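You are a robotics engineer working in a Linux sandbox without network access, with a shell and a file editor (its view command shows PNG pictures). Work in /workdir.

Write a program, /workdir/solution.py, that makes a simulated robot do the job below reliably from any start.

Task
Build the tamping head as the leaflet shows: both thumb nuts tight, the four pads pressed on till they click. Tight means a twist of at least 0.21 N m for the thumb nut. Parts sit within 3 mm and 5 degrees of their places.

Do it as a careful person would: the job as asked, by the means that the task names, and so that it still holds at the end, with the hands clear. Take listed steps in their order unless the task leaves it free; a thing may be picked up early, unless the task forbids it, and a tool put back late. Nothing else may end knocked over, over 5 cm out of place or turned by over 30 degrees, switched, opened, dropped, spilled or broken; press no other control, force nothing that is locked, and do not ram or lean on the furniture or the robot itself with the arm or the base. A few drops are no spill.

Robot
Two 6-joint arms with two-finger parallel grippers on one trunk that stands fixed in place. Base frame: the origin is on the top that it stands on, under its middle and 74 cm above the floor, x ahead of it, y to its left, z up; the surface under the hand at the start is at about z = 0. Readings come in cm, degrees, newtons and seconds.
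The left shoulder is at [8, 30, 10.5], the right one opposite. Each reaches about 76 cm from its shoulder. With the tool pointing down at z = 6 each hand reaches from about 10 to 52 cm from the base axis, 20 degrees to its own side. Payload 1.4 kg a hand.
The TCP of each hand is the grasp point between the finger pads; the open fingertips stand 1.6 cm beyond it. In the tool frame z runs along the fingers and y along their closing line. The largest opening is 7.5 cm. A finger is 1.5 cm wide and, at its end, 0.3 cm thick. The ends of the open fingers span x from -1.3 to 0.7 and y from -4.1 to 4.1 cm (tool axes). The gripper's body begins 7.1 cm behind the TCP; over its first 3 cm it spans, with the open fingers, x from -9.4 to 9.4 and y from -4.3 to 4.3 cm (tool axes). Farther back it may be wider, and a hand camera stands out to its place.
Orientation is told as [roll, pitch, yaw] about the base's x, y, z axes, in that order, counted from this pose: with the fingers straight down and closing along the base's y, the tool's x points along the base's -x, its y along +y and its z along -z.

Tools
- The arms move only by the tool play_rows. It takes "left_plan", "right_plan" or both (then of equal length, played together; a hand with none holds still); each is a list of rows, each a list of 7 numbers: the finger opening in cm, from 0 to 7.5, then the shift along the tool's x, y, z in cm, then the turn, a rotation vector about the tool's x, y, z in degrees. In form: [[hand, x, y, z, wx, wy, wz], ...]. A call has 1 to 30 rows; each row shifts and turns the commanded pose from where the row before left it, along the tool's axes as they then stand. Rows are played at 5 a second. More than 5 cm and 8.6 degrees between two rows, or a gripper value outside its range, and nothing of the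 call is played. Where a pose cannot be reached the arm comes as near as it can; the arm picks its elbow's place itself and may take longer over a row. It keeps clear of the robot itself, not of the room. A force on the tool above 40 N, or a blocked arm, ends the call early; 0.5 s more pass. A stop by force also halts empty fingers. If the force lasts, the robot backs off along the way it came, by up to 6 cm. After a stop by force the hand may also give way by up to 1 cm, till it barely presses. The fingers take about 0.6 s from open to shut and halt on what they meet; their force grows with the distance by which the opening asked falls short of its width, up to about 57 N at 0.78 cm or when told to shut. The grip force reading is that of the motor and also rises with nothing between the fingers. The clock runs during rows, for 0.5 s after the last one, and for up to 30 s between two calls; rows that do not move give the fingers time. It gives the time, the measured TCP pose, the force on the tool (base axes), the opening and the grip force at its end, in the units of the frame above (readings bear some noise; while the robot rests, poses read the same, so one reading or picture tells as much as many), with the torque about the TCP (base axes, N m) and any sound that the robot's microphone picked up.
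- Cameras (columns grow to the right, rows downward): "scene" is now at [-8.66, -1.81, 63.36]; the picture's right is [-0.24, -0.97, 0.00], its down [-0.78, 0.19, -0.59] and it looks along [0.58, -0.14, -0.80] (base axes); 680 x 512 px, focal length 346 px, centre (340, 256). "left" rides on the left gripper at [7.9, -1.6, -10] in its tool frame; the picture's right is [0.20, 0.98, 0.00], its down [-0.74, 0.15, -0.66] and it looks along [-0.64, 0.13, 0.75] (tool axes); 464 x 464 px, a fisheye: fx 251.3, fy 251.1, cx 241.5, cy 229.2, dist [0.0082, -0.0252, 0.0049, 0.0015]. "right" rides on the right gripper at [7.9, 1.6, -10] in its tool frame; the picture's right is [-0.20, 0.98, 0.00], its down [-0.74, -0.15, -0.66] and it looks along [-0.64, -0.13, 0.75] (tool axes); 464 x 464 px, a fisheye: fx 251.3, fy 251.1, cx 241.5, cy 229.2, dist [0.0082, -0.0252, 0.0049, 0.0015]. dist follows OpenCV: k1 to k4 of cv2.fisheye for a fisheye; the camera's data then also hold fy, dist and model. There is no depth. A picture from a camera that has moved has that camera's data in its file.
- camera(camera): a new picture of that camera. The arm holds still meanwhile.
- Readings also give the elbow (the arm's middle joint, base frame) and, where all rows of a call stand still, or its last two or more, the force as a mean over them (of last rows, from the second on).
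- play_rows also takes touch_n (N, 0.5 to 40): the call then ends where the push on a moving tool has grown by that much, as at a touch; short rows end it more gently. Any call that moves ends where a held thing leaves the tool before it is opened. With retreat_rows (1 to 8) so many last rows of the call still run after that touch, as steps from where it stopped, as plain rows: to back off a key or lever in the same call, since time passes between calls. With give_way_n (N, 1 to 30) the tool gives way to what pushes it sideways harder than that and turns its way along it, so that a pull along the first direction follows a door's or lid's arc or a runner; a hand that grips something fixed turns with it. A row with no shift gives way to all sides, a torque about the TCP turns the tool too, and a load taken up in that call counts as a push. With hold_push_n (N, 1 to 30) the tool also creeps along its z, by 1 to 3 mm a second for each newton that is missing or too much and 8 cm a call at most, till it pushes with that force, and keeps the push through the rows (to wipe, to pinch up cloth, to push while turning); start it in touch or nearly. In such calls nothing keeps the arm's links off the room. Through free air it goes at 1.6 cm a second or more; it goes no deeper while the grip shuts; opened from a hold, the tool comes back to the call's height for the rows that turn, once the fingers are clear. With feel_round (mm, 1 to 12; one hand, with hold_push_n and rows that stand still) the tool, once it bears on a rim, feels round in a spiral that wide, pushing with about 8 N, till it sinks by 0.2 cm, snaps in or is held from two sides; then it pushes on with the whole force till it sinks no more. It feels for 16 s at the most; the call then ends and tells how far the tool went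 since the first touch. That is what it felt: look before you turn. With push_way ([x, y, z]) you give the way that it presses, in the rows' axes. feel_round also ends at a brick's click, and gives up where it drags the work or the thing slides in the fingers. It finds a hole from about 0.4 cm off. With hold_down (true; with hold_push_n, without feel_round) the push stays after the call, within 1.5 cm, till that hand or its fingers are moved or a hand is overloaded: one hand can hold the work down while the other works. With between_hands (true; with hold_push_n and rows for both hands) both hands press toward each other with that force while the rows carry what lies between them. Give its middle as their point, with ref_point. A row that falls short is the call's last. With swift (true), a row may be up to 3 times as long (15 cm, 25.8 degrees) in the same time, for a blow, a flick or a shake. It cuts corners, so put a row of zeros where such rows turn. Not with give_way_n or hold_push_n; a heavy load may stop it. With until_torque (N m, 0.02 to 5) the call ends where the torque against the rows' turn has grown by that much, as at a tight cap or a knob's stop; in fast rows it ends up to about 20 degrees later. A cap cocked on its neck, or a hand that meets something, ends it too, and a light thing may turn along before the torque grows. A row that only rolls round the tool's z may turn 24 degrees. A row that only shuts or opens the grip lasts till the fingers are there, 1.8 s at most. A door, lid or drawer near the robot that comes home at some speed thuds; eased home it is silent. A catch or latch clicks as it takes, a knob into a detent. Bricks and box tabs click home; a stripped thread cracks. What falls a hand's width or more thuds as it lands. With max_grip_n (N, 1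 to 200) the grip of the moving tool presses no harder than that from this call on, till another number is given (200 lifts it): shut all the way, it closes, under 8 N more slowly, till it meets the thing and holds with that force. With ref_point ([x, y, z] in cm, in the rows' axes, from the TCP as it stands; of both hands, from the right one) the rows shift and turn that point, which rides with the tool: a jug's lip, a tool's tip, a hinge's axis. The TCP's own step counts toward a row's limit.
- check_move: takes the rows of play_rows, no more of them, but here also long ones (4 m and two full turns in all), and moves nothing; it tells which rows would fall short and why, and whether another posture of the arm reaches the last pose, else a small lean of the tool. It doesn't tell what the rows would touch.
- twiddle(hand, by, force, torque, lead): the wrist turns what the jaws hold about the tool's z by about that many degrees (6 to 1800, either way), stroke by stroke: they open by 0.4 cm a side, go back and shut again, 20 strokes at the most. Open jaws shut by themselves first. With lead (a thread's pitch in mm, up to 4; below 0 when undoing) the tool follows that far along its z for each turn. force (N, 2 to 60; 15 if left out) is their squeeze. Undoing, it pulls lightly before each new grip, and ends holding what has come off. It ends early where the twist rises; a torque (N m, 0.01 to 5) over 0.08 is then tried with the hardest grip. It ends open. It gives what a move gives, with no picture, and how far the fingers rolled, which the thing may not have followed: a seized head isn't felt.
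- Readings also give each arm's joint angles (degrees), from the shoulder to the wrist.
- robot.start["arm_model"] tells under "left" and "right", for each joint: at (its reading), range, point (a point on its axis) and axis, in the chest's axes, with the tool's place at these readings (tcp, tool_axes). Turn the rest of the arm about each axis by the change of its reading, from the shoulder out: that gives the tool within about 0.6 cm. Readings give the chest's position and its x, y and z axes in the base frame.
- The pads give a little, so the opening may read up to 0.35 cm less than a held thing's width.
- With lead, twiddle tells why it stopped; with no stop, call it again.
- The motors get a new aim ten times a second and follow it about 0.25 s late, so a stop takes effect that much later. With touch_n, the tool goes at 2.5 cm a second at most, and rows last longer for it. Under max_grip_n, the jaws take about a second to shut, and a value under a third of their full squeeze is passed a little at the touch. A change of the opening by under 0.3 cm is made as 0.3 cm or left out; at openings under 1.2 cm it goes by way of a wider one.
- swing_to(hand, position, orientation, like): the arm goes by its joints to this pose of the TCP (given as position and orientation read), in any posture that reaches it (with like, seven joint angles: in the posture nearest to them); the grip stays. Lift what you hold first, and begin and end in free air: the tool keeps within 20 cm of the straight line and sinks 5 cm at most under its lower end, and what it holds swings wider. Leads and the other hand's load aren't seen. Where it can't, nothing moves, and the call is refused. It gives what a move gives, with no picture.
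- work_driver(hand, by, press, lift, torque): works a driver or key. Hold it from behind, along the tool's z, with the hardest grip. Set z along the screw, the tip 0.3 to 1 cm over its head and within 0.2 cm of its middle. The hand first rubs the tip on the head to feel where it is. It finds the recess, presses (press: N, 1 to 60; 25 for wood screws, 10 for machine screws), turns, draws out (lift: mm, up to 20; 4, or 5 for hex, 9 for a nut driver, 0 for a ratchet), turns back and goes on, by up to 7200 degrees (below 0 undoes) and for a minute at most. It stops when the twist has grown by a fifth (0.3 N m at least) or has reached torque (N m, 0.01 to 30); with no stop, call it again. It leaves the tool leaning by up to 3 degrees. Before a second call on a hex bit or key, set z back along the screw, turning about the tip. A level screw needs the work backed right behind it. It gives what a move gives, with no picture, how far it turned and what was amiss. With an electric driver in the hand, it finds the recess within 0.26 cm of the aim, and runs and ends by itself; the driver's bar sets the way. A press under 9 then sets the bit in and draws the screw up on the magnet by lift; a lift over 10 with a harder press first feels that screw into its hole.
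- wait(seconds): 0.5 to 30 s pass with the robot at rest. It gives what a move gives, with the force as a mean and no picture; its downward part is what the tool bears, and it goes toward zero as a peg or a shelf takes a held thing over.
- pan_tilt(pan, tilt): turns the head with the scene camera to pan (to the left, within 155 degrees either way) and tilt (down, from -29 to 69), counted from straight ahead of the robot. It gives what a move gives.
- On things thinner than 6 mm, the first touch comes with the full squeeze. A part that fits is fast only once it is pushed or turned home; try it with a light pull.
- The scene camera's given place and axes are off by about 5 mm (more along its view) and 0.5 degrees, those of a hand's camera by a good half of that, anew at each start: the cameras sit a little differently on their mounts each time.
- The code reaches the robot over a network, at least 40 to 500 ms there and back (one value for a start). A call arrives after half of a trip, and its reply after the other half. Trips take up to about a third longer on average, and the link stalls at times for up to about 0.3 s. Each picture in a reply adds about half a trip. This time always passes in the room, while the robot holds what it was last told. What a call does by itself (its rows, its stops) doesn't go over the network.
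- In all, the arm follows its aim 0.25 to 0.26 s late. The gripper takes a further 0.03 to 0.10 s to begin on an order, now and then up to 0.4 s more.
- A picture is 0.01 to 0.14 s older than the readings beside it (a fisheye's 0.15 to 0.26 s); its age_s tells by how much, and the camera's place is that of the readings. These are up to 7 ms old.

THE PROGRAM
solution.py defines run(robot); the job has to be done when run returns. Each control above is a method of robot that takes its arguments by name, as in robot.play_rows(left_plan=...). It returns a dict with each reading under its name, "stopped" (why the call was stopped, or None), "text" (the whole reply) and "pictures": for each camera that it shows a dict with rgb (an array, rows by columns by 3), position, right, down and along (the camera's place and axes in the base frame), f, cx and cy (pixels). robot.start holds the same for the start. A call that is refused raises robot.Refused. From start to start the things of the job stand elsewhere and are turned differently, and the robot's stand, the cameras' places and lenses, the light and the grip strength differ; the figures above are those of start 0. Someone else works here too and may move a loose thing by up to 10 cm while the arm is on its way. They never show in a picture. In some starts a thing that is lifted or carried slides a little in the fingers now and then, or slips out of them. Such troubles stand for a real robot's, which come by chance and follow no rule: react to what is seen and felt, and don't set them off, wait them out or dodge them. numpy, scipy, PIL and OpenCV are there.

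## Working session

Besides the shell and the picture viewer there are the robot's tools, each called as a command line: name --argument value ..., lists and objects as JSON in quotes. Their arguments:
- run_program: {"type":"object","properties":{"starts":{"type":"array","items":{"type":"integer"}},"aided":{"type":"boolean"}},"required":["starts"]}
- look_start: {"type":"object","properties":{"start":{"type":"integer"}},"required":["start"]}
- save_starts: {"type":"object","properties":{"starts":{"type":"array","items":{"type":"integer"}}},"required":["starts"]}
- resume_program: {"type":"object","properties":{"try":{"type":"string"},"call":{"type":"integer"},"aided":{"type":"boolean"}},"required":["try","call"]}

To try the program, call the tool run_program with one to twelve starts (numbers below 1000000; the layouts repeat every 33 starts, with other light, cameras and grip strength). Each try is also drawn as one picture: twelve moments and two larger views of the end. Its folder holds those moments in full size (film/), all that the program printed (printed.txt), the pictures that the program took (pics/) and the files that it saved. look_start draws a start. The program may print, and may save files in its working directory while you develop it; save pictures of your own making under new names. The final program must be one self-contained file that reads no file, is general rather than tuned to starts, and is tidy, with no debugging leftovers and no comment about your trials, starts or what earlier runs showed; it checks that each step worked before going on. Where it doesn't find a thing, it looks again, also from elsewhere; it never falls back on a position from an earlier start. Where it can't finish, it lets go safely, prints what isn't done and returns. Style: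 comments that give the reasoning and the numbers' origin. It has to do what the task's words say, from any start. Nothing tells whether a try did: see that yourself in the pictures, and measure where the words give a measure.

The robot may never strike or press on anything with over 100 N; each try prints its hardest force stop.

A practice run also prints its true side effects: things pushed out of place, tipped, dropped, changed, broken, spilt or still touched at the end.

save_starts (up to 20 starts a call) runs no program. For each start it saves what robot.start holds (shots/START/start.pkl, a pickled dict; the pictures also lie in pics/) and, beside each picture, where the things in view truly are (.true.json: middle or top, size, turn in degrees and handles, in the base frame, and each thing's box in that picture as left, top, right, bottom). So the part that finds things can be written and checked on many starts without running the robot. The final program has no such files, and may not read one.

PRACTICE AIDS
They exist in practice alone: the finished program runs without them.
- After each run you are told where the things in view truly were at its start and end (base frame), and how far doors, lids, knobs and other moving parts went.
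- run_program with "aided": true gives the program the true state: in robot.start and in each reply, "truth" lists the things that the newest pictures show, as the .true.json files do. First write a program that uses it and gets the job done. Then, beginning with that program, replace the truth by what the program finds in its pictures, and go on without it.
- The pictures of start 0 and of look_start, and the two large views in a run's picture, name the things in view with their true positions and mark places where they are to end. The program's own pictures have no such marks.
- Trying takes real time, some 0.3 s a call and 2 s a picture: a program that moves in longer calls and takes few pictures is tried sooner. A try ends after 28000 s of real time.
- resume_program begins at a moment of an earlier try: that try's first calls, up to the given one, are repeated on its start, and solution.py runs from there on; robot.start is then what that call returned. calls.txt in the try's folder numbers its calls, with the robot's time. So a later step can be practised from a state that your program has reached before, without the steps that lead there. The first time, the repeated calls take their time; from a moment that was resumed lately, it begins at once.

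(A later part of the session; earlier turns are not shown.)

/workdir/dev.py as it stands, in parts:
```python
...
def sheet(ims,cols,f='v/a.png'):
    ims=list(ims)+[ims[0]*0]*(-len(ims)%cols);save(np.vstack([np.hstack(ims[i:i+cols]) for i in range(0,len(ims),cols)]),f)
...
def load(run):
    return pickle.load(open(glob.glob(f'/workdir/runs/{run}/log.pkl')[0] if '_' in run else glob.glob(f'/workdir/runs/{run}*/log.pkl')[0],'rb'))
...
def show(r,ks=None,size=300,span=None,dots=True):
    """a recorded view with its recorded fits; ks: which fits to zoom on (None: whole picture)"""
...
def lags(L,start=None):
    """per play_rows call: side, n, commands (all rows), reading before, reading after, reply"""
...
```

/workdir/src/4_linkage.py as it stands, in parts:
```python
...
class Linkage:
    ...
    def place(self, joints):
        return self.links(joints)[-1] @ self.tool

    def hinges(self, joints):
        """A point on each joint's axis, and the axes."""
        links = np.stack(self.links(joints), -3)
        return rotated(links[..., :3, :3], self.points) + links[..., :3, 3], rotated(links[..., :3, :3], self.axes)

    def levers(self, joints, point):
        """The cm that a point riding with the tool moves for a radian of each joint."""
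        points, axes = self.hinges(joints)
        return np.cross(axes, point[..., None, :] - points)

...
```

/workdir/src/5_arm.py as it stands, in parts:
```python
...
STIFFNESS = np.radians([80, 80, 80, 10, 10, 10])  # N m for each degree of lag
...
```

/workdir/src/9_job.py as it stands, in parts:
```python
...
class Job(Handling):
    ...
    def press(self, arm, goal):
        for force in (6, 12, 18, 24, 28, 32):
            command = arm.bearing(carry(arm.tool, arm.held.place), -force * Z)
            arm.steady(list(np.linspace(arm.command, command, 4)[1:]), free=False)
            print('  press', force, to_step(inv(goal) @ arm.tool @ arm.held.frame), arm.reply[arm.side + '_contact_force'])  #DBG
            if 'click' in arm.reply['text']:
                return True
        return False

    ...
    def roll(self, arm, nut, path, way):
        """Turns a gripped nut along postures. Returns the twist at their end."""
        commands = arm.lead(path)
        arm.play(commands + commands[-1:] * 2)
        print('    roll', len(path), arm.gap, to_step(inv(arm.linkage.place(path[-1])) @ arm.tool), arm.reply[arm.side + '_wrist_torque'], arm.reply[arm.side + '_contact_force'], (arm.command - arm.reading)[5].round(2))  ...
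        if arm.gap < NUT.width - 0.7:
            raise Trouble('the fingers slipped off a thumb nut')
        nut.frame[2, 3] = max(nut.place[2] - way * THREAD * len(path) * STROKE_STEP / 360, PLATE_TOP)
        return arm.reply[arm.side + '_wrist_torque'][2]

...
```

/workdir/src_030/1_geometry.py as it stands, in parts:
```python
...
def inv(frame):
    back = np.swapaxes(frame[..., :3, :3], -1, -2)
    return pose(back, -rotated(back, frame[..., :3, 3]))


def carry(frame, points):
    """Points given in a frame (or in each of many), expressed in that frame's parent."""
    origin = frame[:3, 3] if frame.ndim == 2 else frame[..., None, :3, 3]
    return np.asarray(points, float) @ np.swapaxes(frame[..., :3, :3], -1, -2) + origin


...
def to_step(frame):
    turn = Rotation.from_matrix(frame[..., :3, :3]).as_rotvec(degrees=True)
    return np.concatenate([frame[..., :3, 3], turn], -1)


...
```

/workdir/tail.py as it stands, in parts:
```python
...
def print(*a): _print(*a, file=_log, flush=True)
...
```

```bash
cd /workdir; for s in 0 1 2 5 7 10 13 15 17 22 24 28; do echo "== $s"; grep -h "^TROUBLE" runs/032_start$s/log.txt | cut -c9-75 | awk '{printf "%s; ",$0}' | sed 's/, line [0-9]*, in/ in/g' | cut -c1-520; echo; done
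```

```text
== 0
the right hand cannot get there 289 ^^^^^^^^^^^^^^^^^^^^^^^^^^^^^^^; the fingers did not close on a pad 726 ~~~~~~~~~^^^^^^^^^^^^^^^^^; the fingers did not close on a pad 739 ~~~~~~~~~^^^^^^^^^^^^^^^^^; the fingers did not close on a pad 756 ~~~~~~~~~^^^^^^^^^^^^^^^^^; the fingers did not close on a pad 770 ~~~~~~~~~^^^^^^^^^^^^^^^^^; the fingers did not close on a pad 785 ~~~~~~~~~^^^^^^^^^^^^^^^^^; the fingers did not close on a pad 800 ~~~~~~~~~^^^^^^^^^^^^^^^^^; the fingers did not close on a pad 818 ~~~~~~~~~^

== 1
the right hand cannot get there 95 ^^^^^^^^^^^^^^^^^^^^^^^^^^^^^^^^; the fingers did not close on a pad 634 ~~~~~~~~~^^^^^^^^^^^^^^^^^; the fingers did not close on a pad 647 ~~~~~~~~~^^^^^^^^^^^^^^^^^; the fingers did not close on a pad 661 ~~~~~~~~~^^^^^^^^^^^^^^^^^; the fingers did not close on a pad 678 ~~~~~~~~~^^^^^^^^^^^^^^^^^; the fingers did not close on a pad 693 ~~~~~~~~~^^^^^^^^^^^^^^^^^; the fingers did not close on a pad 707 ~~~~~~~~~^^^^^^^^^^^^^^^^^; the fingers did not close on a pad 722 ~~~~~~~~~^

== 2
the left hand cannot get there 261 (kind), self.fixtures(arm), 1.5); the fingers slipped off a thumb nut 651 roll(arm, nut, path[first:f; the fingers slipped off a thumb nut 758 roll(arm, nut, path[first:f; the fingers slipped off a thumb nut 771 roll(arm, nut, path[first:f; the fingers slipped off a thumb nut 784 roll(arm, nut, path[first:f; the fingers slipped off a thumb nut 796 roll(arm, nut, path[first:f; the fingers slipped off a thumb nut 809 roll(arm, nut, path[first:f; the fingers slipped off a thumb nut 8

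== 5
the right hand cannot get there 387 (kind), self.fixtures(arm), 1.5; the fingers slipped off a thumb nut 687 roll(arm, nut, path[first:f; the fingers slipped off a thumb nut 714 roll(arm, nut, path[first:f; the fingers slipped off a thumb nut 848 roll(arm, nut, path[first:f; the fingers slipped off a thumb nut 861 roll(arm, nut, path[first:f; the fingers slipped off a thumb nut 883 roll(arm, nut, path[first:f; the fingers slipped off a thumb nut 903 roll(arm, nut, path[first:f; the fingers did not close on a pad 96

== 7
the fingers did not close on a pad 654 ~~~~~~~~~^^^^^^^^^^^^^^^^^; the fingers did not close on a pad 670 ~~~~~~~~~^^^^^^^^^^^^^^^^^; the fingers did not close on a pad 687 ~~~~~~~~~^^^^^^^^^^^^^^^^^; the fingers did not close on a pad 706 ~~~~~~~~~^^^^^^^^^^^^^^^^^; the fingers did not close on a pad 722 ~~~~~~~~~^^^^^^^^^^^^^^^^^; the fingers did not close on a pad 739 ~~~~~~~~~^^^^^^^^^^^^^^^^^; the fingers did not close on a pad 755 ~~~~~~~~~^^^^^^^^^^^^^^^^^; the fingers did not close on a pad 772 ~~~~~~~~~^^^

== 10
a guide plate is not where it was 284 ~~~~~~~~~~^^^^^^^^^^^^^^^^^; the fingers did not close on a pad 692 ~~~~~~~~~^^^^^^^^^^^^^^^^^; the fingers did not close on a pad 708 ~~~~~~~~~^^^^^^^^^^^^^^^^^; the fingers did not close on a pad 721 ~~~~~~~~~^^^^^^^^^^^^^^^^^; the fingers did not close on a pad 737 ~~~~~~~~~^^^^^^^^^^^^^^^^^; the fingers did not close on a pad 755 ~~~~~~~~~^^^^^^^^^^^^^^^^^; the fingers did not close on a pad 774 ~~~~~~~~~^^^^^^^^^^^^^^^^^; the fingers did not close on a pad 792 ~~~~~~~~~^^^

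== 13
a piston rod has slipped out of the hand 224 ~~~~~~~~~~~~~~~^^^^^; no arm can get a piston rod to its place 226 ~~~~~~~~~^^^^^^^^^^^^^; no arm can get a piston rod to its place 226 ~~~~~~~~~^^^^^^^^^^^^^; no arm can get a piston rod to its place 226 ~~~~~~~~~^^^^^^^^^^^^^; no arm can get a piston rod to its place 226 ~~~~~~~~~^^^^^^^^^^^^^; no arm can get a piston rod to its place 226 ~~~~~~~~~^^^^^^^^^^^^^; no arm can get a piston rod to its place 226 ~~~~~~~~~^^^^^^^^^^^^^; no arm can get a piston rod to its plac

== 15
the left hand cannot get there 126 ^^^^^^^^^^^^^^^^^^^^^^^^^^^^^^^^; no arm can get a barrel to its place 126 ~~~~~~~~~^^^^^^^^^^^^^; no arm can get a barrel to its place 126 ~~~~~~~~~^^^^^^^^^^^^^; no arm can get a barrel to its place 126 ~~~~~~~~~^^^^^^^^^^^^^; no arm can get a barrel to its place 126 ~~~~~~~~~^^^^^^^^^^^^^; no arm can get a barrel to its place 126 ~~~~~~~~~^^^^^^^^^^^^^; no arm can get a barrel to its place 126 ~~~~~~~~~^^^^^^^^^^^^^; no arm can get a barrel to its place 126 ~~~~~~~~~^^^^^^^^^^^

== 17
no arm can get a barrel to its place 156 ~~~~~~~~~^^^^^^^^^^^^^; no arm can get a barrel to its place 157 ~~~~~~~~~^^^^^^^^^^^^^; no arm can get a barrel to its place 157 ~~~~~~~~~^^^^^^^^^^^^^; no arm can get a barrel to its place 157 ~~~~~~~~~^^^^^^^^^^^^^; no arm can get a barrel to its place 157 ~~~~~~~~~^^^^^^^^^^^^^; no arm can get a barrel to its place 157 ~~~~~~~~~^^^^^^^^^^^^^; no arm can get a barrel to its place 157 ~~~~~~~~~^^^^^^^^^^^^^; no arm can get a barrel to its place 157 ~~~~~~~~~^^^^^^^^^^^^^; 

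== 22
a barrel has been moved 151 ~~~~~~~~~~^^^^^^^^^^^^^^^^^; the fingers did not close on a pad 852 ~~~~~~~~~^^^^^^^^^^^^^^^^^; the right hand cannot get there 858 ^^^^^^^^^^^^^^^^^^^^^^^^^^^^^^^; the fingers did not close on a pad 868 ~~~~~~~~~^^^^^^^^^^^^^^^^^; a pad is not between the fingers 883 ~~~~~~~~~^^^^^^^^^^^^^^^^^; the fingers did not close on a pad 895 ~~~~~~~~~^^^^^^^^^^^^^^^^^; the fingers did not close on a pad 910 ~~~~~~~~~^^^^^^^^^^^^^^^^^; the fingers did not close on a pad 927 ~~~~~~~~~^^^^^^^^^^^^^

== 24
a thumb nut is not between the fingers 426 ~~~~~~~~~^^^^^^^^^^^^^^^; a thumb nut is not between the fingers 436 ~~~~~~~~~^^^^^^^^^^^^^^^; a thumb nut does not go down its stud 663 return step(*arguments); a thumb nut does not go down its stud 720 return step(*arguments); the fingers did not close on a pad 877 ~~~~~~~~~^^^^^^^^^^^^^^^^^; the fingers did not close on a pad 890 ~~~~~~~~~^^^^^^^^^^^^^^^^^; the fingers did not close on a pad 904 ~~~~~~~~~^^^^^^^^^^^^^^^^^; the fingers did not close on a pad 921 ~~~~~~~~

== 28
a barrel has been moved 46 ~~~~~~~~~~^^^^^^^^^^^^^^^^^; the right hand cannot get there 120 ^^^^^^^^^^^^^^^^^^^^^^^^^^^^^^^; the right hand cannot get there 233 (kind), self.fixtures(arm), 1.5; the fingers did not close on a pad 696 ~~~~~~~~~^^^^^^^^^^^^^^^^^; the fingers did not close on a pad 709 ~~~~~~~~~^^^^^^^^^^^^^^^^^; the fingers did not close on a pad 726 ~~~~~~~~~^^^^^^^^^^^^^^^^^; a pad is not between the fingers 745 ~~~~~~~~~^^^^^^^^^^^^^^^^^; the right hand cannot get there 750 ^^^^^^^^^^^^^^^^^^^^^^^^
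```

```bash
cd /workdir && sed -n '/MARK tight/,$p' runs/032_start7/log.txt | head -30 | cut -c1-220
```

```text
MARK tight call 639
plan pad 0.0 right [ 32.25 -53.  ] 10 1
TROUBLE the fingers did not close on a pad 654 ~~~~~~~~~^^^^^^^^^^^^^^^^^
MARK trouble654 call 654
Trying again, as the fingers did not close on a pad.
plan pad 0.0 right [12.16 -8.66] 10 1
TROUBLE the fingers did not close on a pad 670 ~~~~~~~~~^^^^^^^^^^^^^^^^^
MARK trouble670 call 670
Trying again, as the fingers did not close on a pad.
plan pad 0.1 right [ 21.73 -39.23] 10 1
TROUBLE the fingers did not close on a pad 687 ~~~~~~~~~^^^^^^^^^^^^^^^^^
MARK trouble687 call 687
Trying again, as the fingers did not close on a pad.
plan pad 0.9 left [12.39 -8.85] 20 3
TROUBLE the fingers did not close on a pad 706 ~~~~~~~~~^^^^^^^^^^^^^^^^^
MARK trouble706 call 706
Trying again, as the fingers did not close on a pad.
plan pad 1.6 right [ 33.12 -53.14] 20 2
TROUBLE the fingers did not close on a pad 722 ~~~~~~~~~^^^^^^^^^^^^^^^^^
MARK trouble722 call 722
Trying again, as the fingers did not close on a pad.
plan pad 1.3 right [11.5  -9.62] 20 2
TROUBLE the fingers did not close on a pad 739 ~~~~~~~~~^^^^^^^^^^^^^^^^^
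MARK trouble739 call 739
Trying again, as the fingers did not close on a pad.
plan pad 1.3 right [ 21.91 -39.24] 20 2
TROUBLE the fingers did not close on a pad 755 ~~~~~~~~~^^^^^^^^^^^^^^^^^
MARK trouble755 call 755
Trying again, as the fingers did not close on a pad.
plan pad 2.3 left [12.4  -8.92] 30 2
```

```bash
cd /workdir && cat > t.py <<'E'
from dev import *
ims=[]
for s in (7,0,1,10):
    L=load('032_start%d'%s);n0=L['marks']['tight']['n']
    print(s,[(n,r['left_finger_gap' if 'left_plan' in kw else 'right_finger_gap'],r['left_gripper_force' if 'left_plan' in kw else 'right_gripper_force']) for n,k,kw,r in L['calls'] if n>n0 and 'max_grip_n' in kw][:8])
    V=[v for v in L['views'] if v['n']>n0][:3]
    if s in (7,0):
        for v in V: ims.append(show(v,[-1] if v is not V[0] else None,300))
        print([ (f['name'],round(f['share'],2),to_step(f['frame'])[:3]) for v in V[1:] for f in v['fits']])
sheet(ims,3)
for t in json.load(open('shots/0/pics/000_scene.true.json'))['things']:
    if 'pad' in t['name']: print(t);break
E
python t.py | cut -c1-400
```

```text
7 [(654, 3.47, 44.4), (670, 3.47, 45.2), (687, 3.47, 38.7), (706, 3.47, 44.5), (722, 3.47, 42.0), (739, 3.47, 41.2), (755, 3.47, 43.0), (772, 3.51, 40.0)]
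[('pad_outline', np.float64(0.95), array([ 33.11, -53.11,   0.01])), ('pad_outline', np.float64(0.96), array([ 33.12, -53.14,   0.02]))]
0 [(726, 3.35, 39.9), (739, 3.31, 40.1), (756, 3.35, 39.5), (770, 3.35, 38.7), (785, 3.31, 39.4), (800, 3.35, 39.7), (818, 3.35, 43.2), (835, 3.35, 36.9)]
[('pad_outline', np.float64(0.98), array([ 46.74, -44.14,  -0.15])), ('pad_outline', np.float64(0.98), array([ 46.78, -44.13,  -0.16]))]
1 [(634, 3.42, 48.2), (647, 3.39, 47.7), (661, 3.42, 48.5), (678, 3.39, 51.8), (693, 3.39, 50.8), (707, 3.42, 47.6), (722, 3.42, 46.8), (738, 3.45, 46.1)]
10 [(692, 3.4, 40.2), (708, 3.4, 42.3), (721, 3.37, 41.8), (737, 3.37, 44.7), (755, 3.4, 41.3), (774, 3.4, 42.7), (792, 3.4, 41.2), (809, 3.37, 42.1)]
{'name': 'tamping pad', 'centre': [47.4, -44.7, 1.3], 'size': [4.2, 4.2, 2.5], 'yaw': 23.0, 'tilt': 0, 'foot_top_z': [0.0, 2.5], 'box': [441, 189, 458, 205]}
```

View /workdir/v/a.png

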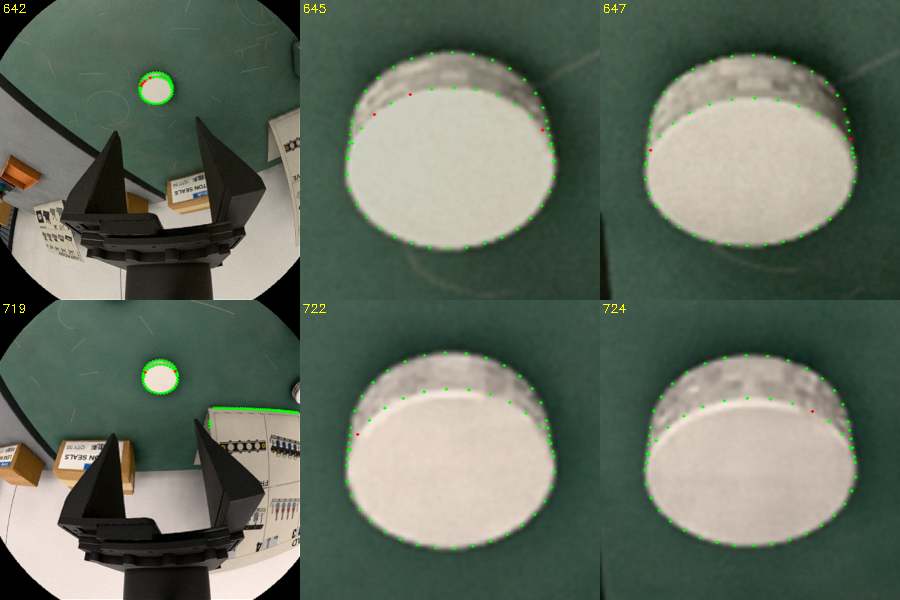

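```bash
cd /workdir && sed -n '/MARK nut0/,/MARK tight/p' runs/032_start7/log.txt | sed 's/  */ /g; s/\[ /[/g' | grep -v "^ grip 10" | cut -c1-135 | awk '/MARK rundown/{f=1} f || !/roll/' | head -90
```

```text
MARK nut0 call 345
stroke right 0 216 21.4
 inspect True [-0.06 -0.04 0.14 0.82 0.17 -0.03] 1.00 56
 inspect True [0.08 -0.03 -0.07 0.65 -0.86 0.01] 0.84 47
 inspect True [-0. -0.02 0.09 0.41 -0.56 -0.2 ] 0.79 72
stroke right 20 144 12.0
 inspect True [-0.1 -0.06 0.07 0.54 0.21 -0. ] 1.00 56
 inspect True [-0.09 0.05 0.06 0.34 -0.03 -0. ] 0.95 53
 inspect True [0.07 0.06 0.09 0.77 -0.08 -0.01] 0.94 87
MARK rundown call 510
stroke right 20 144 12.0
 inspect True [-0.1 -0.08 0.01 0.33 0.67 -0.01] 1.00 56
 grip 30 [-0.04 0.17 -0.01] 2.85 516
 roll 4 2.85 [-0.12 -0.07 -0.02 -0.26 0.14 -0.84] [-0.08, 0.01, 0.09] [6.8, 3.7, 2.0] 1.35
 roll 4 2.85 [-0.13 -0.1 -0. 0.35 -0.04 -0.33] [0.06, 0.05, 0.1] [6.1, 3.1, 2.1] 0.77
 roll 4 2.85 [-0.17 -0.1 0.06 0.37 -0.55 -0.75] [-0.14, -0.06, 0.08] [-4.4, -4.9, 0.1] 1.23
 roll 4 2.85 [-0.25 -0.09 0.1 0.45 -1.16 -0.94] [-0.16, 0.08, 0.07] [-3.0, -6.0, -0.4] 1.35
 roll 2 2.85 [-0.25 -0.09 0.11 0.23 -1.11 -0.78] [-0.12, 0.15, 0.09] [-3.3, -6.3, -0.8] 1.21
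 grip 30 [0.13 -0.02 0.04] 2.89 525
 roll 4 2.89 [0.12 -0.09 0.09 -0.4 0.45 -0.47] [0.0, -0.04, 0.09] [6.3, 3.9, 0.8] 1.23
 roll 4 2.89 [0.06 -0.12 0.09 -0.04 0.37 -0.33] [0.04, 0.12, 0.08] [6.2, 4.0, 1.5] 0.97
 roll 4 2.89 [0.04 -0.08 0.14 0.25 0.27 -0.57] [0.02, 0.08, 0.16] [-5.1, -5.5, 0.5] 1.03
 roll 4 2.89 [-0.02 -0.09 0.19 0.38 -0.32 -0.95] [-0.09, 0.08, 0.1] [-4.2, -5.3, -1.3] 1.32
 roll 2 2.89 [-0.03 -0.07 0.22 0.21 -0.67 -1.63] [-0.01, 0.13, 0.25] [-4.4, -5.6, -1.4] 1.95
 grip 30 [-0.06 -0.05 -0.02] 2.85 534
 roll 4 2.85 [-0.32 -0.05 0.27 -0.35 -0.21 -3.33] [-0.03, 0.15, 0.59] [7.7, 4.0, 2.3] 3.45
 inspect True [-0.13 -0. 0.05 0.73 -0.17 -0.01] 1.00 56
 inspect True [0.14 0.01 0.05 -0.31 -0.12 0.07] 0.99 73
stroke right 20 144 12.0
 inspect True [-0.08 0. -0.08 0.98 0.12 0. ] 1.00 56
 grip 45 [-0. 0.02 -0.06] 2.81 547
 roll 18 2.81 [0.2 0.01 -0.13 -0.06 -0.04 1.26] [-0.24, 0.29, -0.08] [-6.2, -3.4, 0.7] -1.35
 grip 45 [-0.05 0.18 -0.18] 2.85 552
 roll 7 2.85 [0.05 -0.07 -0.24 -0. 0. 0.95] [0.14, 0.04, -0.05] [4.1, 4.2, 1.8] -1.3
 inspect True [-0.04 0.04 -0.02 0.79 0.08 -0. ] 1.00 56
 inspect True [0.1 0.06 0.13 -1.3 -0.24 0.15] 0.88 112
stroke right 0 216 21.4
 inspect True [-0.04 -0.03 0.08 0.02 -0.03 -0. ] 1.00 56
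 grip 30 [-0.12 -0.03 -0.05] 2.81 564
 roll 4 2.81 [-0.08 0.02 -0.02 -0.28 -0.1 -0.8 ] [-0.03, 0.27, 0.07] [-4.1, -0.7, -0.4] 1.29
 roll 4 2.81 [-0.03 0.08 0.01 -0.19 0.13 -0.5 ] [0.08, 0.22, 0.05] [-4.6, 0.2, -0.2] 0.94
 roll 4 2.81 [0.04 0.09 0.03 -0.02 0.15 -0.5 ] [0.0, 0.15, 0.08] [-5.9, 0.6, 0.6] 0.9
 roll 4 2.81 [0.05 0.09 0. 0.14 0.34 -0.5 ] [-0.07, -0.09, 0.08] [6.1, 1.5, 0.7] 0.85
 roll 4 2.81 [0.08 0.07 0.02 0.02 -0.14 -0.19] [-0.13, 0.15, 0.1] [6.7, 1.8, 1.7] 0.53
 roll 4 2.81 [0.11 0.03 0.04 -0.12 -0.2 -0.99] [-0.12, -0.12, 0.06] [4.0, 1.6, 1.5] 1.26
 roll 3 2.81 [0.11 -0.02 0.04 -0.07 0.34 -0.38] [-0.15, 0.12, 0.12] [5.1, 0.7, 1.3] 0.94
 grip 30 [0.17 0.16 0.08] 2.85 576
 roll 4 2.85 [0.18 0.01 0.1 -0.46 0.31 -0.59] [-0.08, 0.2, 0.09] [-4.3, -0.3, 0.0] 1.37
 roll 4 2.85 [0.24 0.06 0.1 -0.67 0.39 -0.57] [0.01, -0.12, 0.11] [-7.1, -0.8, 0.0] 1.4
 roll 4 2.81 [0.33 0.07 0.13 -0.29 0.9 -2.1 ] [0.1, 0.01, 0.36] [-6.4, 0.0, -0.2] 2.48
 roll 4 2.85 [-0.11 0.07 0.12 -0.16 -0.06 -1.1 ] [0.02, 0.07, 0.22] [5.8, 0.8, 2.0] 1.56
 roll 4 2.81 [-0.22 0.07 0.11 -0.07 -0.11 -0.79] [0.05, -0.03, 0.14] [5.4, 0.3, 0.3] 1.45
 roll 4 2.81 [-0.24 0.05 0.1 -0.35 -0.5 -1.59] [-0.02, -0.07, 0.22] [4.5, -0.5, 2.3] 2.3
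 roll 3 2.85 [-0.04 -0. 0.11 -0.15 -0.05 -1.79] [-0.06, -0.04, 0.27] [4.4, -0.8, 1.8] 2.44
 grip 38 [0.06 0.04 0.13] 2.89 588
 roll 4 2.89 [-0.19 0.04 0.11 -0.91 -0.22 -2.51] [-0.05, 0.11, 0.4] [-4.6, -0.3, 0.0] 2.92
 roll 4 2.85 [-0.16 0.06 0.11 -0.54 -0.13 -2.41] [0.06, 0.08, 0.37] [-4.9, 0.1, 1.0] 2.76
 grip 46 [-0.02 0.03 0.01] 2.89 595
 roll 4 2.85 [-0.3 0.01 -0.03 -0.39 -0.48 -3.5 ] [-0.08, -0.02, 0.51] [-6.2, 0.7, 0.9] 3.75
 inspect True [-0.01 0.01 0.09 0.4 -0.62 -0. ] 0.96 54
 inspect True [0.06 0. 0.02 0.29 -0.28 0.01] 0.97 87
stroke right 20 144 12.0
 inspect True [-0.09 -0.1 0. 0.23 0.64 0.01] 0.96 54
 grip 30 [0.02 0.02 0.06] 2.89 607
 roll 4 2.85 [-0.07 -0.12 0.03 -0.11 -0.12 -0.65] [-0.09, 0.22, 0.16] [7.5, 4.5, 1.5] 1.3
 roll 4 2.85 [-0.11 -0.18 0.05 0.15 -0.05 -0.98] [-0.04, 0.17, 0.23] [6.8, 4.8, 1.5] 1.62
 roll 4 2.85 [-0.17 -0.15 0.12 0.02 -0.41 -1.5 ] [0.14, -0.02, 0.27] [-4.8, -6.8, -0.9] 2.22
 roll 4 2.85 [-0.22 -0.1 0.18 0.04 -1.05 -1.77] [-0.09, 0.07, 0.33] [-3.7, -5.9, -0.4] 2.44
 grip 38 [-0.09 -0.11 0.04] 2.85 615
 roll 4 2.81 [-0.21 -0.14 0.15 -0.25 -0.34 -2.51] [-0.12, 0.3, 0.47] [8.1, 3.5, 1.7] 2.97
 inspect True [-0.1 0.05 0.07 0.59 -0.41 -0.01] 0.95 53
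 inspect True [0.16 0. -0.04 -0.44 -0.38 -0.02] 0.94 73
stroke right 0 216 21.4
 inspect True [-0.02 -0.01 0.02 0.28 -0.25 -0.01] 1.00 56
 grip 30 [-0.05 -0.02 -0.09] 2.89 627
 roll 4 2.89 [-0.39 -0.02 -0.04 -0.16 -0.72 -2.71] [0.03, 0.09, 0.38] [-5.2, -0.4, 0.5] 2.94
 roll 4 2.89 [-0.21 0.03 -0.06 0.14 -0.53 -2.51] [0.1, 0.12, 0.33] [-4.2, -0.2, 0.0] 2.73
 grip 38 [0.12 0.05 0.06] 2.89 633
 roll 4 2.89 [0.26 -0.05 -0. -0.46 0.88 -3.02] [-0.05, 0.16, 0.44] [-3.8, -0.6, -0.2] 3.58
 inspect True [0.01 0.01 0.01 0.57 -0.63 0. ] 0.96 54
 inspect True [0.09 -0.02 -0.02 0.22 -0.27 -0.04] 0.97 88
MARK tight call 639
```

```bash
cd /workdir && cat > nl.sh <<'E'
#!/bin/bash
# compact nut log: nl.sh run from to
sed -n "/$2/,/$3/p" runs/$1/log.txt | sed 's/[][,]/ /g' | awk '/^    roll/{printf " (%s|%s,%s,%s|%s)",$3,$4,$5,$6,$12;next} /^  grip/{printf "\n g%s z%s:",$2,$5;next} /inspect/{printf " I<%s %s %s|%s>",$3,$4,$5,$9;next} /^Trying|^MARK trouble/{next} {printf "\n%s",substr($0,1,60)}'; echo
E
chmod +x nl.sh; ./nl.sh 032_start2 "MARK rundown" "trouble784"; for s in 0 1; do ./nl.sh 032_start$s "STRIP TEST 38" "MARK end"; done
```

```text
MARK rundown call 520
stroke right 30 136 10.6 I<-0.08 -0.07 -0.01|1.00>
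 g30 z-0.04: (2.83|0.15,0.04,0.04|0.09) (2.83|0.19,0.,0.07|0.07) (2.83|0.18,-0.02,0.05|0.08) (2.83|0.19,-0.05,0.08|0.11) (2.83|0.17,-0.06,0.11|0.06)
 g30 z-0.19: (2.88|-0.05,0.04,-0.14|0.07) (2.88|-0.04,0.02,-0.14|0.08) (2.88|-0.02,-0.03,-0.14|0.09) (2.88|-0.04,-0.06,-0.13|0.08) (2.88|-0.03,-0.07,-0.06|0.09)
 g30 z-0.22: (2.8|-0.08,0.04,-0.19|0.08) (2.8|-0.04,0.01,-0.22|0.03) (2.8|0.,-0.03,-0.2|0.11) (2.8|0.,-0.06,-0.19|0.11) (2.8|-0.05,-0.05,-0.13|0.13)
 g30 z-0.2: (2.88|-0.01,0.07,-0.15|0.23) (2.85|-0.32,-0.,0.03|0.42) (2.85|-0.44,0.02,0.08|0.41)
 g38 z-0.02: (2.8|-0.46,0.06,0.22|0.33) (2.77|-0.79,0.02,0.36|0.28)
 g46 z-0.06: (2.88|-0.16,0.06,0.2|0.44) I<-0.11 -0.08 0.06|0.98> I<0. -0.05 0.07|0.84>
stroke right 30 136 10.6 I<-0.05 -0.09 -0.11|0.95>
 g45 z-0.13: (2.8|0.,0.01,-0.09|-0.12)
 g45 z-0.01: (2.85|0.14,-0.04,-0.06|-0.11) I<-0.09 -0.01 0.07|0.96> I<0.01 0. 0.03|0.97>
stroke right 0 216 21.3 I<0.03 -0.05 -0.01|1.00>
 g30 z-0.04: (2.88|-0.11,-0.03,0.01|0.07) (2.88|-0.06,0.05,0.02|0.05) (2.88|-0.02,0.11,0.03|0.08) (2.88|0.02,0.07,0.08|0.08) (2.88|0.11,0.04,0.07|0.06) (2.88|0.12,-0.02,0.11|0.06) (2.88|0.11,-0.07,0.09|0.08)
 g30 z-0.03: (2.85|-0.21,-0.02,0.|0.07) (2.85|-0.15,0.03,0.01|0.11) (2.85|-0.13,0.06,0.02|0.08) (2.85|-0.03,0.07,0.06|0.07) (2.85|0.03,0.04,0.08|0.11) (2.85|0.01,-0.03,0.06|0.07) (2.85|0.04,-0.06,0.07|0.06)
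 g30 z0.11: (2.83|-0.31,-0.02,0.15|0.16) (2.83|-0.33,0.03,0.15|0.21) (2.83|-0.22,0.05,0.19|0.35) (2.8|-0.22,0.04,0.17|0.39)
 g38 z0.1: (2.83|-0.3,-0.02,0.14|0.11) (2.8|-0.32,0.03,0.16|0.26) (2.8|-0.24,0.06,0.15|0.36)
 g46 z0.04: (2.8|0.66,-0.03,0.04|0.26) (2.8|0.73,0.04,0.02|0.31)
 g54 z-0.02: (2.8|0.56,-0.03,-0.12|0.23) (2.73|1.35,-0.03,-0.13|0.42) (0.0|2.19,-0.45,-0.54|-0.08)
TROUBLE the fingers slipped off a thumb nut 651 roll(arm  nu
stroke right 0 216 20.5 I<0.02 -0.04 0.06|0.93>
 g30 z-0.13: (2.83|-0.4,-0.01,-0.07|0.11) (2.8|-0.35,0.01,-0.05|0.22) (2.8|-0.34,0.06,-0.06|0.33) (2.8|-0.27,0.05,-0.02|0.41)
 g38 z0.1: (2.8|-0.38,-0.03,0.01|0.16) (2.8|-0.34,0.02,0.05|0.25) (2.8|-0.25,0.07,0.06|0.33) (2.8|-0.26,0.04,0.05|0.41)
 g46 z-0.01: (2.8|-0.35,-0.05,-0.|0.19) (2.8|-0.38,0.02,0.|0.31) (2.8|-0.29,0.07,0.02|0.39)
 g54 z0.04: (2.8|-0.36,-0.01,0.04|0.18) (2.8|-0.37,0.02,0.03|0.29) (2.77|-0.37,0.05,0.05|0.4)
 g57 z0.03: (2.8|0.55,-0.01,0.02|0.22) (2.8|0.71,0.04,-0.01|0.34) (2.77|0.81,0.06,-0.02|0.31)
 g57 z0.05: (2.8|0.64,-0.03,0.03|0.34) (2.77|0.71,0.04,0.02|0.4)
 g57 z0.04: (2.8|-0.32,-0.03,0.08|0.19) (2.8|-0.4,0.03,0.06|0.32) (2.8|-0.29,0.04,0.07|0.42)
 g57 z-0.05: (2.8|0.58,-0.01,-0.08|0.28) (2.8|0.75,-0.01,-0.1|0.29)
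 g57 z-0.03: (2.8|0.51,-0.01,-0.07|0.32) (2.8|0.74,0.02,-0.06|0.33)
 g57 z0.02: (2.8|0.55,-0.03,-0.04|0.19) (2.8|0.75,0.,-0.03|0.33) (2.75|1.51,0.02,-0.07|0.53) I<0.02 0.07 0.24|0.96> I<0.02 -0.03 0.02|0.92>
stroke right 30 136 10.6 I<-0.06 -0.09 0.02|1.00>
 g30 z-0.06: (2.8|0.03,-0.03,-0.03|0.08) (2.8|0.01,-0.09,-0.01|0.09) (2.8|-0.,-0.1,0.02|0.17) (2.8|-0.06,-0.07,0.03|0.54) I<-0.02 -0.05 -0.07|0.96> I<0.01 0.04 0.04|0.99>
stroke right 0 216 20.5 I<0.03 -0.07 -0.09|0.93>
 g30 z-0.06: (2.83|0.49,-0.05,-0.03|0.15) (2.75|1.19,0.03,-0.07|0.35) (0.0|1.98,-0.38,-0.62|0.03)
TROUBLE the fingers slipped off a thumb nut 758 roll(arm  nu
stroke right 0 216 19.7 I<0.03 -0.05 -0.|0.98>
 g30 z-0.03: (2.83|0.49,-0.04,-0.01|0.2) (2.75|1.23,0.04,-0.08|0.34) (0.0|1.98,-0.39,-0.59|0.0)
TROUBLE the fingers slipped off a thumb nut 771 roll(arm  nu
stroke right 0 216 19.0 I<0.01 -0.06 0.04|0.96>
 g30 z-0.02: (2.83|0.57,-0.04,-0.02|0.16) (2.75|1.2,0.04,-0.08|0.35) (0.0|2.,-0.39,-0.57|-0.05)
TROUBLE the fingers slipped off a thumb nut 784 roll(arm  nu

STRIP TEST 38
stroke right 0 216 21.8 I<0.01 -0.02 0.|1.00>
 g38 z-0.09: (2.81|-0.35,0.03,0.|0.49) (2.81|-0.33,0.07,0.01|0.52) I<0.03 -0.03 -0.07|1.00> I<0.01 -0.11 -0.02|0.88>
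STRIP TEST 46
stroke right 0 216 21.8 I<0.01 -0. 0.04|1.00>
 g46 z0.09: (2.81|-0.39,0.02,0.08|0.49) (2.81|-0.35,0.07,0.08|0.59) I<0.03 -0.03 -0.04|0.95> I<0.02 -0.13 -0.05|0.82>
STRIP TEST 57
stroke right 0 216 21.8 I<0.01 -0.02 0.07|0.98>
 g57 z-0.1: (2.77|-0.36,0.02,-0.04|0.59) (2.77|-0.38,0.04,-0.05|0.71) I<0.04 -0.02 -0.03|0.96> I<0.02 -0.1 -0.04|0.83>
MARK end call 879

STRIP TEST 38
stroke right 0 216 21.9 I<-0. -0. -0.01|0.98>
 g38 z0.01: (2.79|-0.43,0.02,0.05|0.48) (2.82|-0.41,0.07,0.05|0.6) I<0.01 -0.02 -0.01|0.89> I<0.12 -0.11 -0.11|0.85>
STRIP TEST 46
stroke right 0 216 21.9 I<-0.02 -0.01 0.03|1.00>
 g46 z0.13: (2.79|0.28,-0.01,0.08|0.54) (2.79|0.75,-0.02,0.03|0.61) I<0. -0.01 0.01|0.88> I<0.13 -0.12 -0.1|0.98>
STRIP TEST 57
stroke right 0 216 21.9 I<-0.01 -0.01 -0.01|0.95>
 g57 z0.02: (2.79|-0.39,-0.02,0.04|0.56) (2.79|-0.43,0.01,-0.01|0.69) I<0.02 -0.02 -0.02|0.89> I<0.13 -0.14 -0.1|0.85>
MARK end call 784
```

```bash
cd /workdir && cat > t.py <<'E'
from dev import *
def go(s,lo,hi):
    L=load('032_start%d'%s);st=L['marks']['ready']['start']
    for d in lags(L):
        if lo<=d['n']<=hi and L['calls'][[c[0] for c in L['calls']].index(d['n'])][2][d['h']+'_plan'][0][0]==0:
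            K,q,r,h=d['K'],d['q'],d['r'],d['h'];T=K.place(q);F=np.array(r[h+'_contact_force']);M=np.array(r[h+'_wrist_torque'])
            tau=K.levers(q,T[:3,3])@F/100+K.hinges(q)[1]@M
            print(d['n'],'q1,6 %.0f %.0f'%(q[0],q[5]),'Ftool',(T[:3,:3].T@F).round(1),'Mz',M[2],'tau',-tau,'Klag',((d['c'][-1]-q)*STIFFNESS)[[0,4,5]],r[h+'_gripper_force'])
    p,a=K.hinges(q);print('axis6 in tool',carry(inv(T),p[5]),T[:3,:3].T@a[5])
go(2,586,628)
E
python t.py | cut -c1-170
```

```text
589 q1,6 43 73 Ftool [ 0.3  1.5 -1.1] Mz 0.02 tau [-0.6   0.04  0.16  0.01 -0.02  0.12] Klag [-0.56 -0.1   0.02] 43.7
590 q1,6 37 6 Ftool [-6.8  2.1  1.4] Mz -0.11 tau [-0.49  0.71  2.16  1.6   0.27 -0.24] Klag [-0.45 -0.16 -0.23] 43.6
591 q1,6 38 6 Ftool [ 0.4 -0.8  0.2] Mz 0.05 tau [ 0.29 -0.17 -0.21 -0.1  -0.08  0.07] Klag [ 0.04 -0.02  0.03] 44.2
603 q1,6 31 -91 Ftool [ 1.9  1.3 -0.4] Mz 0.04 tau [ 0.39  0.2  -0.09 -0.2  -0.28 -0.02] Klag [0.39 0.09 0.02] 28.4
604 q1,6 29 -60 Ftool [ 0.2  1.3 -0.2] Mz 0.07 tau [-0.11 -0.23 -0.54 -0.57  0.18  0.02] Klag [-0.37 -0.08  0.21] 28.6
605 q1,6 25 -32 Ftool [3.  2.9 0.9] Mz 0.05 tau [-0.11 -0.17 -1.28 -1.    0.43 -0.07] Klag [-0.5   0.14  0.19] 29.7
606 q1,6 20 -5 Ftool [3.5 1.6 0.1] Mz 0.08 tau [-0.33  0.01 -0.95 -0.88  0.19  0.01] Klag [-0.59  0.13  0.12] 28.9
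607 q1,6 15 22 Ftool [-2.7  2.  -0.7] Mz 0.08 tau [-0.21  0.17  1.03  0.82  0.28 -0.01] Klag [-0.63  0.11  0.16] 29.4
608 q1,6 10 49 Ftool [-1.6  2.5  0.5] Mz 0.06 tau [-0.04  0.05  0.79  0.89  0.24 -0.04] Klag [-0.76  0.11  0.18] 28.8
609 q1,6 8 78 Ftool [2.  3.3 0.2] Mz 0.06 tau [-0.46  0.05  0.75  0.78  0.36 -0.09] Klag [-0.8   0.09  0.16] 28.9
610 q1,6 8 102 Ftool [-1.   2.6 -1.3] Mz 0.08 tau [ 0.32  0.45  1.15  0.82 -0.15 -0.03] Klag [0.5  0.1  0.21] 29.3
611 q1,6 8 102 Ftool [-2.2 -0.1 -0.5] Mz 0.0 tau [ 0.4   0.22  0.13  0.01 -0.26  0.01] Klag [ 0.26 -0.03 -0.  ] 28.6
615 q1,6 31 -91 Ftool [0.7 0.4 0.2] Mz 0.05 tau [ 0.1   0.16  0.05  0.1  -0.11  0.03] Klag [ 0.61  0.   -0.01] 28.2
616 q1,6 29 -60 Ftool [-0.8  4.8  0.4] Mz 0.07 tau [-0.53 -0.04 -1.03 -0.9   0.56 -0.14] Klag [-0.86  0.14  0.13] 28.7
617 q1,6 25 -32 Ftool [1.7 2.8 0.8] Mz 0.11 tau [-0.33 -0.28 -1.07 -0.84  0.4  -0.01] Klag [-0.55  0.15  0.17] 28.7
618 q1,6 20 -5 Ftool [ 4.4  2.4 -0.3] Mz 0.08 tau [-0.46  0.12 -1.08 -1.09  0.18 -0.03] Klag [-0.38  0.16  0.16] 28.8
619 q1,6 15 22 Ftool [-3.8  2.6 -0.1] Mz 0.07 tau [-0.19 -0.08  1.1   1.02  0.21 -0.04] Klag [-0.47  0.12  0.15] 28.7
620 q1,6 10 49 Ftool [-1.8  2.6 -0.3] Mz 0.11 tau [-0.08  0.16  0.98  0.88  0.2   0.  ] Klag [-0.74  0.06  0.13] 28.8
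621 q1,6 7 78 Ftool [-1.1  2.5  0.4] Mz 0.07 tau [ 0.15  0.12  0.78  0.86 -0.06 -0.04] Klag [-0.16 -0.13  0.24] 28.7
622 q1,6 8 102 Ftool [-1.4  3.  -1.7] Mz 0.06 tau [ 0.44  0.44  1.24  0.81 -0.32 -0.07] Klag [0.76 0.1  0.24] 28.9
623 q1,6 8 102 Ftool [-0.9 -0.1 -1.3] Mz 0.03 tau [ 0.13  0.31  0.35  0.03 -0.09  0.03] Klag [ 0.12 -0.05 -0.  ] 28.5
627 q1,6 31 -90 Ftool [2.  0.2 0.1] Mz 0.0 tau [ 0.39  0.07  0.02  0.05 -0.25 -0.  ] Klag [ 0.34  0.   -0.04] 30.0
628 q1,6 29 -61 Ftool [-1.4  3.5  1.1] Mz 0.16 tau [-0.64 -0.22 -0.88 -0.59  0.5   0.01] Klag [-0.79  0.22  0.25] 26.1
axis6 in tool [ -4.39  -0.   -13.1 ] [ 0. -0.  1.]
```

```bash
cd /workdir && sed -i 's/^go(2,586,628)/go(2,629,651);go(0,857,875)/' t.py && python t.py | cut -c1-150 | sed 's/  */ /g'
```

```text
629 q1,6 25 -33 Ftool [2.3 2.6 1.8] Mz 0.21 tau [-0.32 -0.34 -1.29 -0.79 0.28 0.1 ] Klag [-0.69 0.23 0.36] 27.2
630 q1,6 20 -7 Ftool [2.8 0.9 1.8] Mz 0.35 tau [-0.44 -0.34 -1.14 -0.65 0.2 0.32] Klag [-0.61 0.2 0.45] 26.9
631 q1,6 15 20 Ftool [-4.5 2.4 1.6] Mz 0.39 tau [-0.46 -0.29 1. 1.32 0.23 0.29] Klag [-0.77 0.1 0.48] 26.6
632 q1,6 15 20 Ftool [-1.3 0.9 1. ] Mz 0.12 tau [-0.19 -0.22 0.14 0.36 0.04 0.08] Klag [-0.1 -0.03 0.04] 26.7
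635 q1,6 31 -91 Ftool [ 1.3 -1.4 -0.4] Mz -0.04 tau [ 0.23 0.17 0.56 0.44 -0.15 0.02] Klag [ 0.42 -0. -0.03] 30.0
636 q1,6 29 -61 Ftool [-1.2 5.1 1.3] Mz 0.11 tau [-0.65 -0.27 -1.33 -0.96 0.58 -0.11] Klag [-0.64 0.24 0.3 ] 29.5
637 q1,6 25 -33 Ftool [0. 2.7 2.2] Mz 0.26 tau [-0.68 -0.45 -0.93 -0.35 0.55 0.14] Klag [-0.76 0.22 0.36] 29.2
638 q1,6 20 -7 Ftool [2.4 1.5 2.5] Mz 0.36 tau [-0.58 -0.48 -1.23 -0.57 0.31 0.3 ] Klag [-0.58 0.22 0.47] 28.4
639 q1,6 20 -7 Ftool [ 0.3 0.9 -0.1] Mz 0.06 tau [-0.24 0.08 -0.03 -0.04 -0. 0.02] Klag [ 0.02 -0.01 0.01] 28.5
642 q1,6 30 -91 Ftool [ 1.6 -1.5 -0.3] Mz -0.06 tau [ 0.3 0.18 0.58 0.49 -0.21 0.01] Klag [ 0.72 0.07 -0.06] 51.1
643 q1,6 28 -62 Ftool [2.8 2.3 0.1] Mz 0.26 tau [ 0.14 -0.05 -0.92 -0.88 -0.1 0.17] Klag [ 0.31 -0.28 0.5 ] 51.5
644 q1,6 25 -34 Ftool [4.8 2. 0.3] Mz 0.31 tau [ 0.02 0.05 -1.29 -1.18 -0.09 0.23] Klag [-0.15 -0.24 0.51] 51.3
645 q1,6 25 -34 Ftool [-1.1 -1.9 -2.1] Mz 0.04 tau [ 0.09 0.28 0.89 0.34 -0.23 0.12] Klag [ 0.04 -0.06 -0.01] 51.4
648 q1,6 30 -91 Ftool [ 1. -0.7 0.1] Mz -0.1 tau [ 0.26 -0.44 -0.27 -0.25 -0.28 -0.07] Klag [ 0.68 -0.09 -0.02] 51.1
649 q1,6 29 -62 Ftool [ 2.1 2.8 -0. ] Mz 0.23 tau [ 0.02 -0.15 -1.04 -1.03 0.05 0.12] Klag [-0.19 -0.11 0.41] 49.9
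650 q1,6 25 -35 Ftool [ 5.7 1.7 -0.3] Mz 0.42 tau [ 0.08 0.14 -1.29 -1.37 -0.23 0.35] Klag [ 0.16 -0.37 0.64] 46.0
651 q1,6 21 -11 Ftool [-0.9 0.1 0.1] Mz -0.08 tau [ 0.03 -0.07 0.14 0.17 0.01 -0.09] Klag [-1.37 -0.4 1.28] 39.0
axis6 in tool [ -4.39 -0. -13.1 ] [ 0. -0. 1.]
858 q1,6 17 -104 Ftool [0.2 1.3 0.8] Mz 0.14 tau [ 0.07 0.1 -0.23 -0. -0.02 0.08] Klag [ 0.18 0.02 -0.02] 44.9
859 q1,6 17 -75 Ftool [-0.1 4. -0.2] Mz 0.49 tau [-0.62 -0.1 -1.12 -1.07 0.23 0.31] Klag [-1.3 0.07 0.59] 42.7
860 q1,6 15 -47 Ftool [ 1.9 2.6 -0.6] Mz 0.59 tau [-0.6 0. -0.85 -0.91 0.19 0.47] Klag [-1.58 0.13 0.7 ] 43.3
861 q1,6 15 -47 Ftool [ 0.1 -0.5 -0.6] Mz 0.07 tau [ 0.03 0.02 0.08 -0.07 0.11 0.09] Klag [-0.21 0.02 0.02] 43.9
871 q1,6 17 -104 Ftool [ 0.7 2. -0.1] Mz 0.17 tau [ 0.22 0.29 -0.18 -0.18 -0.23 0.08] Klag [0.2 0.02 0.05] 56.8
872 q1,6 17 -76 Ftool [-0. 4.9 -0.9] Mz 0.59 tau [-0.72 0.07 -1.19 -1.3 0.24 0.37] Klag [-1.22 0.08 0.67] 57.3
873 q1,6 14 -47 Ftool [ 1.9 4.2 -0.7] Mz 0.71 tau [-0.96 -0.01 -1.17 -1.25 0.35 0.52] Klag [-1.41 0.18 0.82] 57.3
874 q1,6 14 -47 Ftool [ 1.3 2.2 -0.3] Mz 0.11 tau [-0.17 0.15 -0.5 -0.5 0.11 0.01] Klag [0.05 0.01 0.04] 57.4
axis6 in tool [ -4.4 0. -13.1] [-0. -0. 1.]
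```

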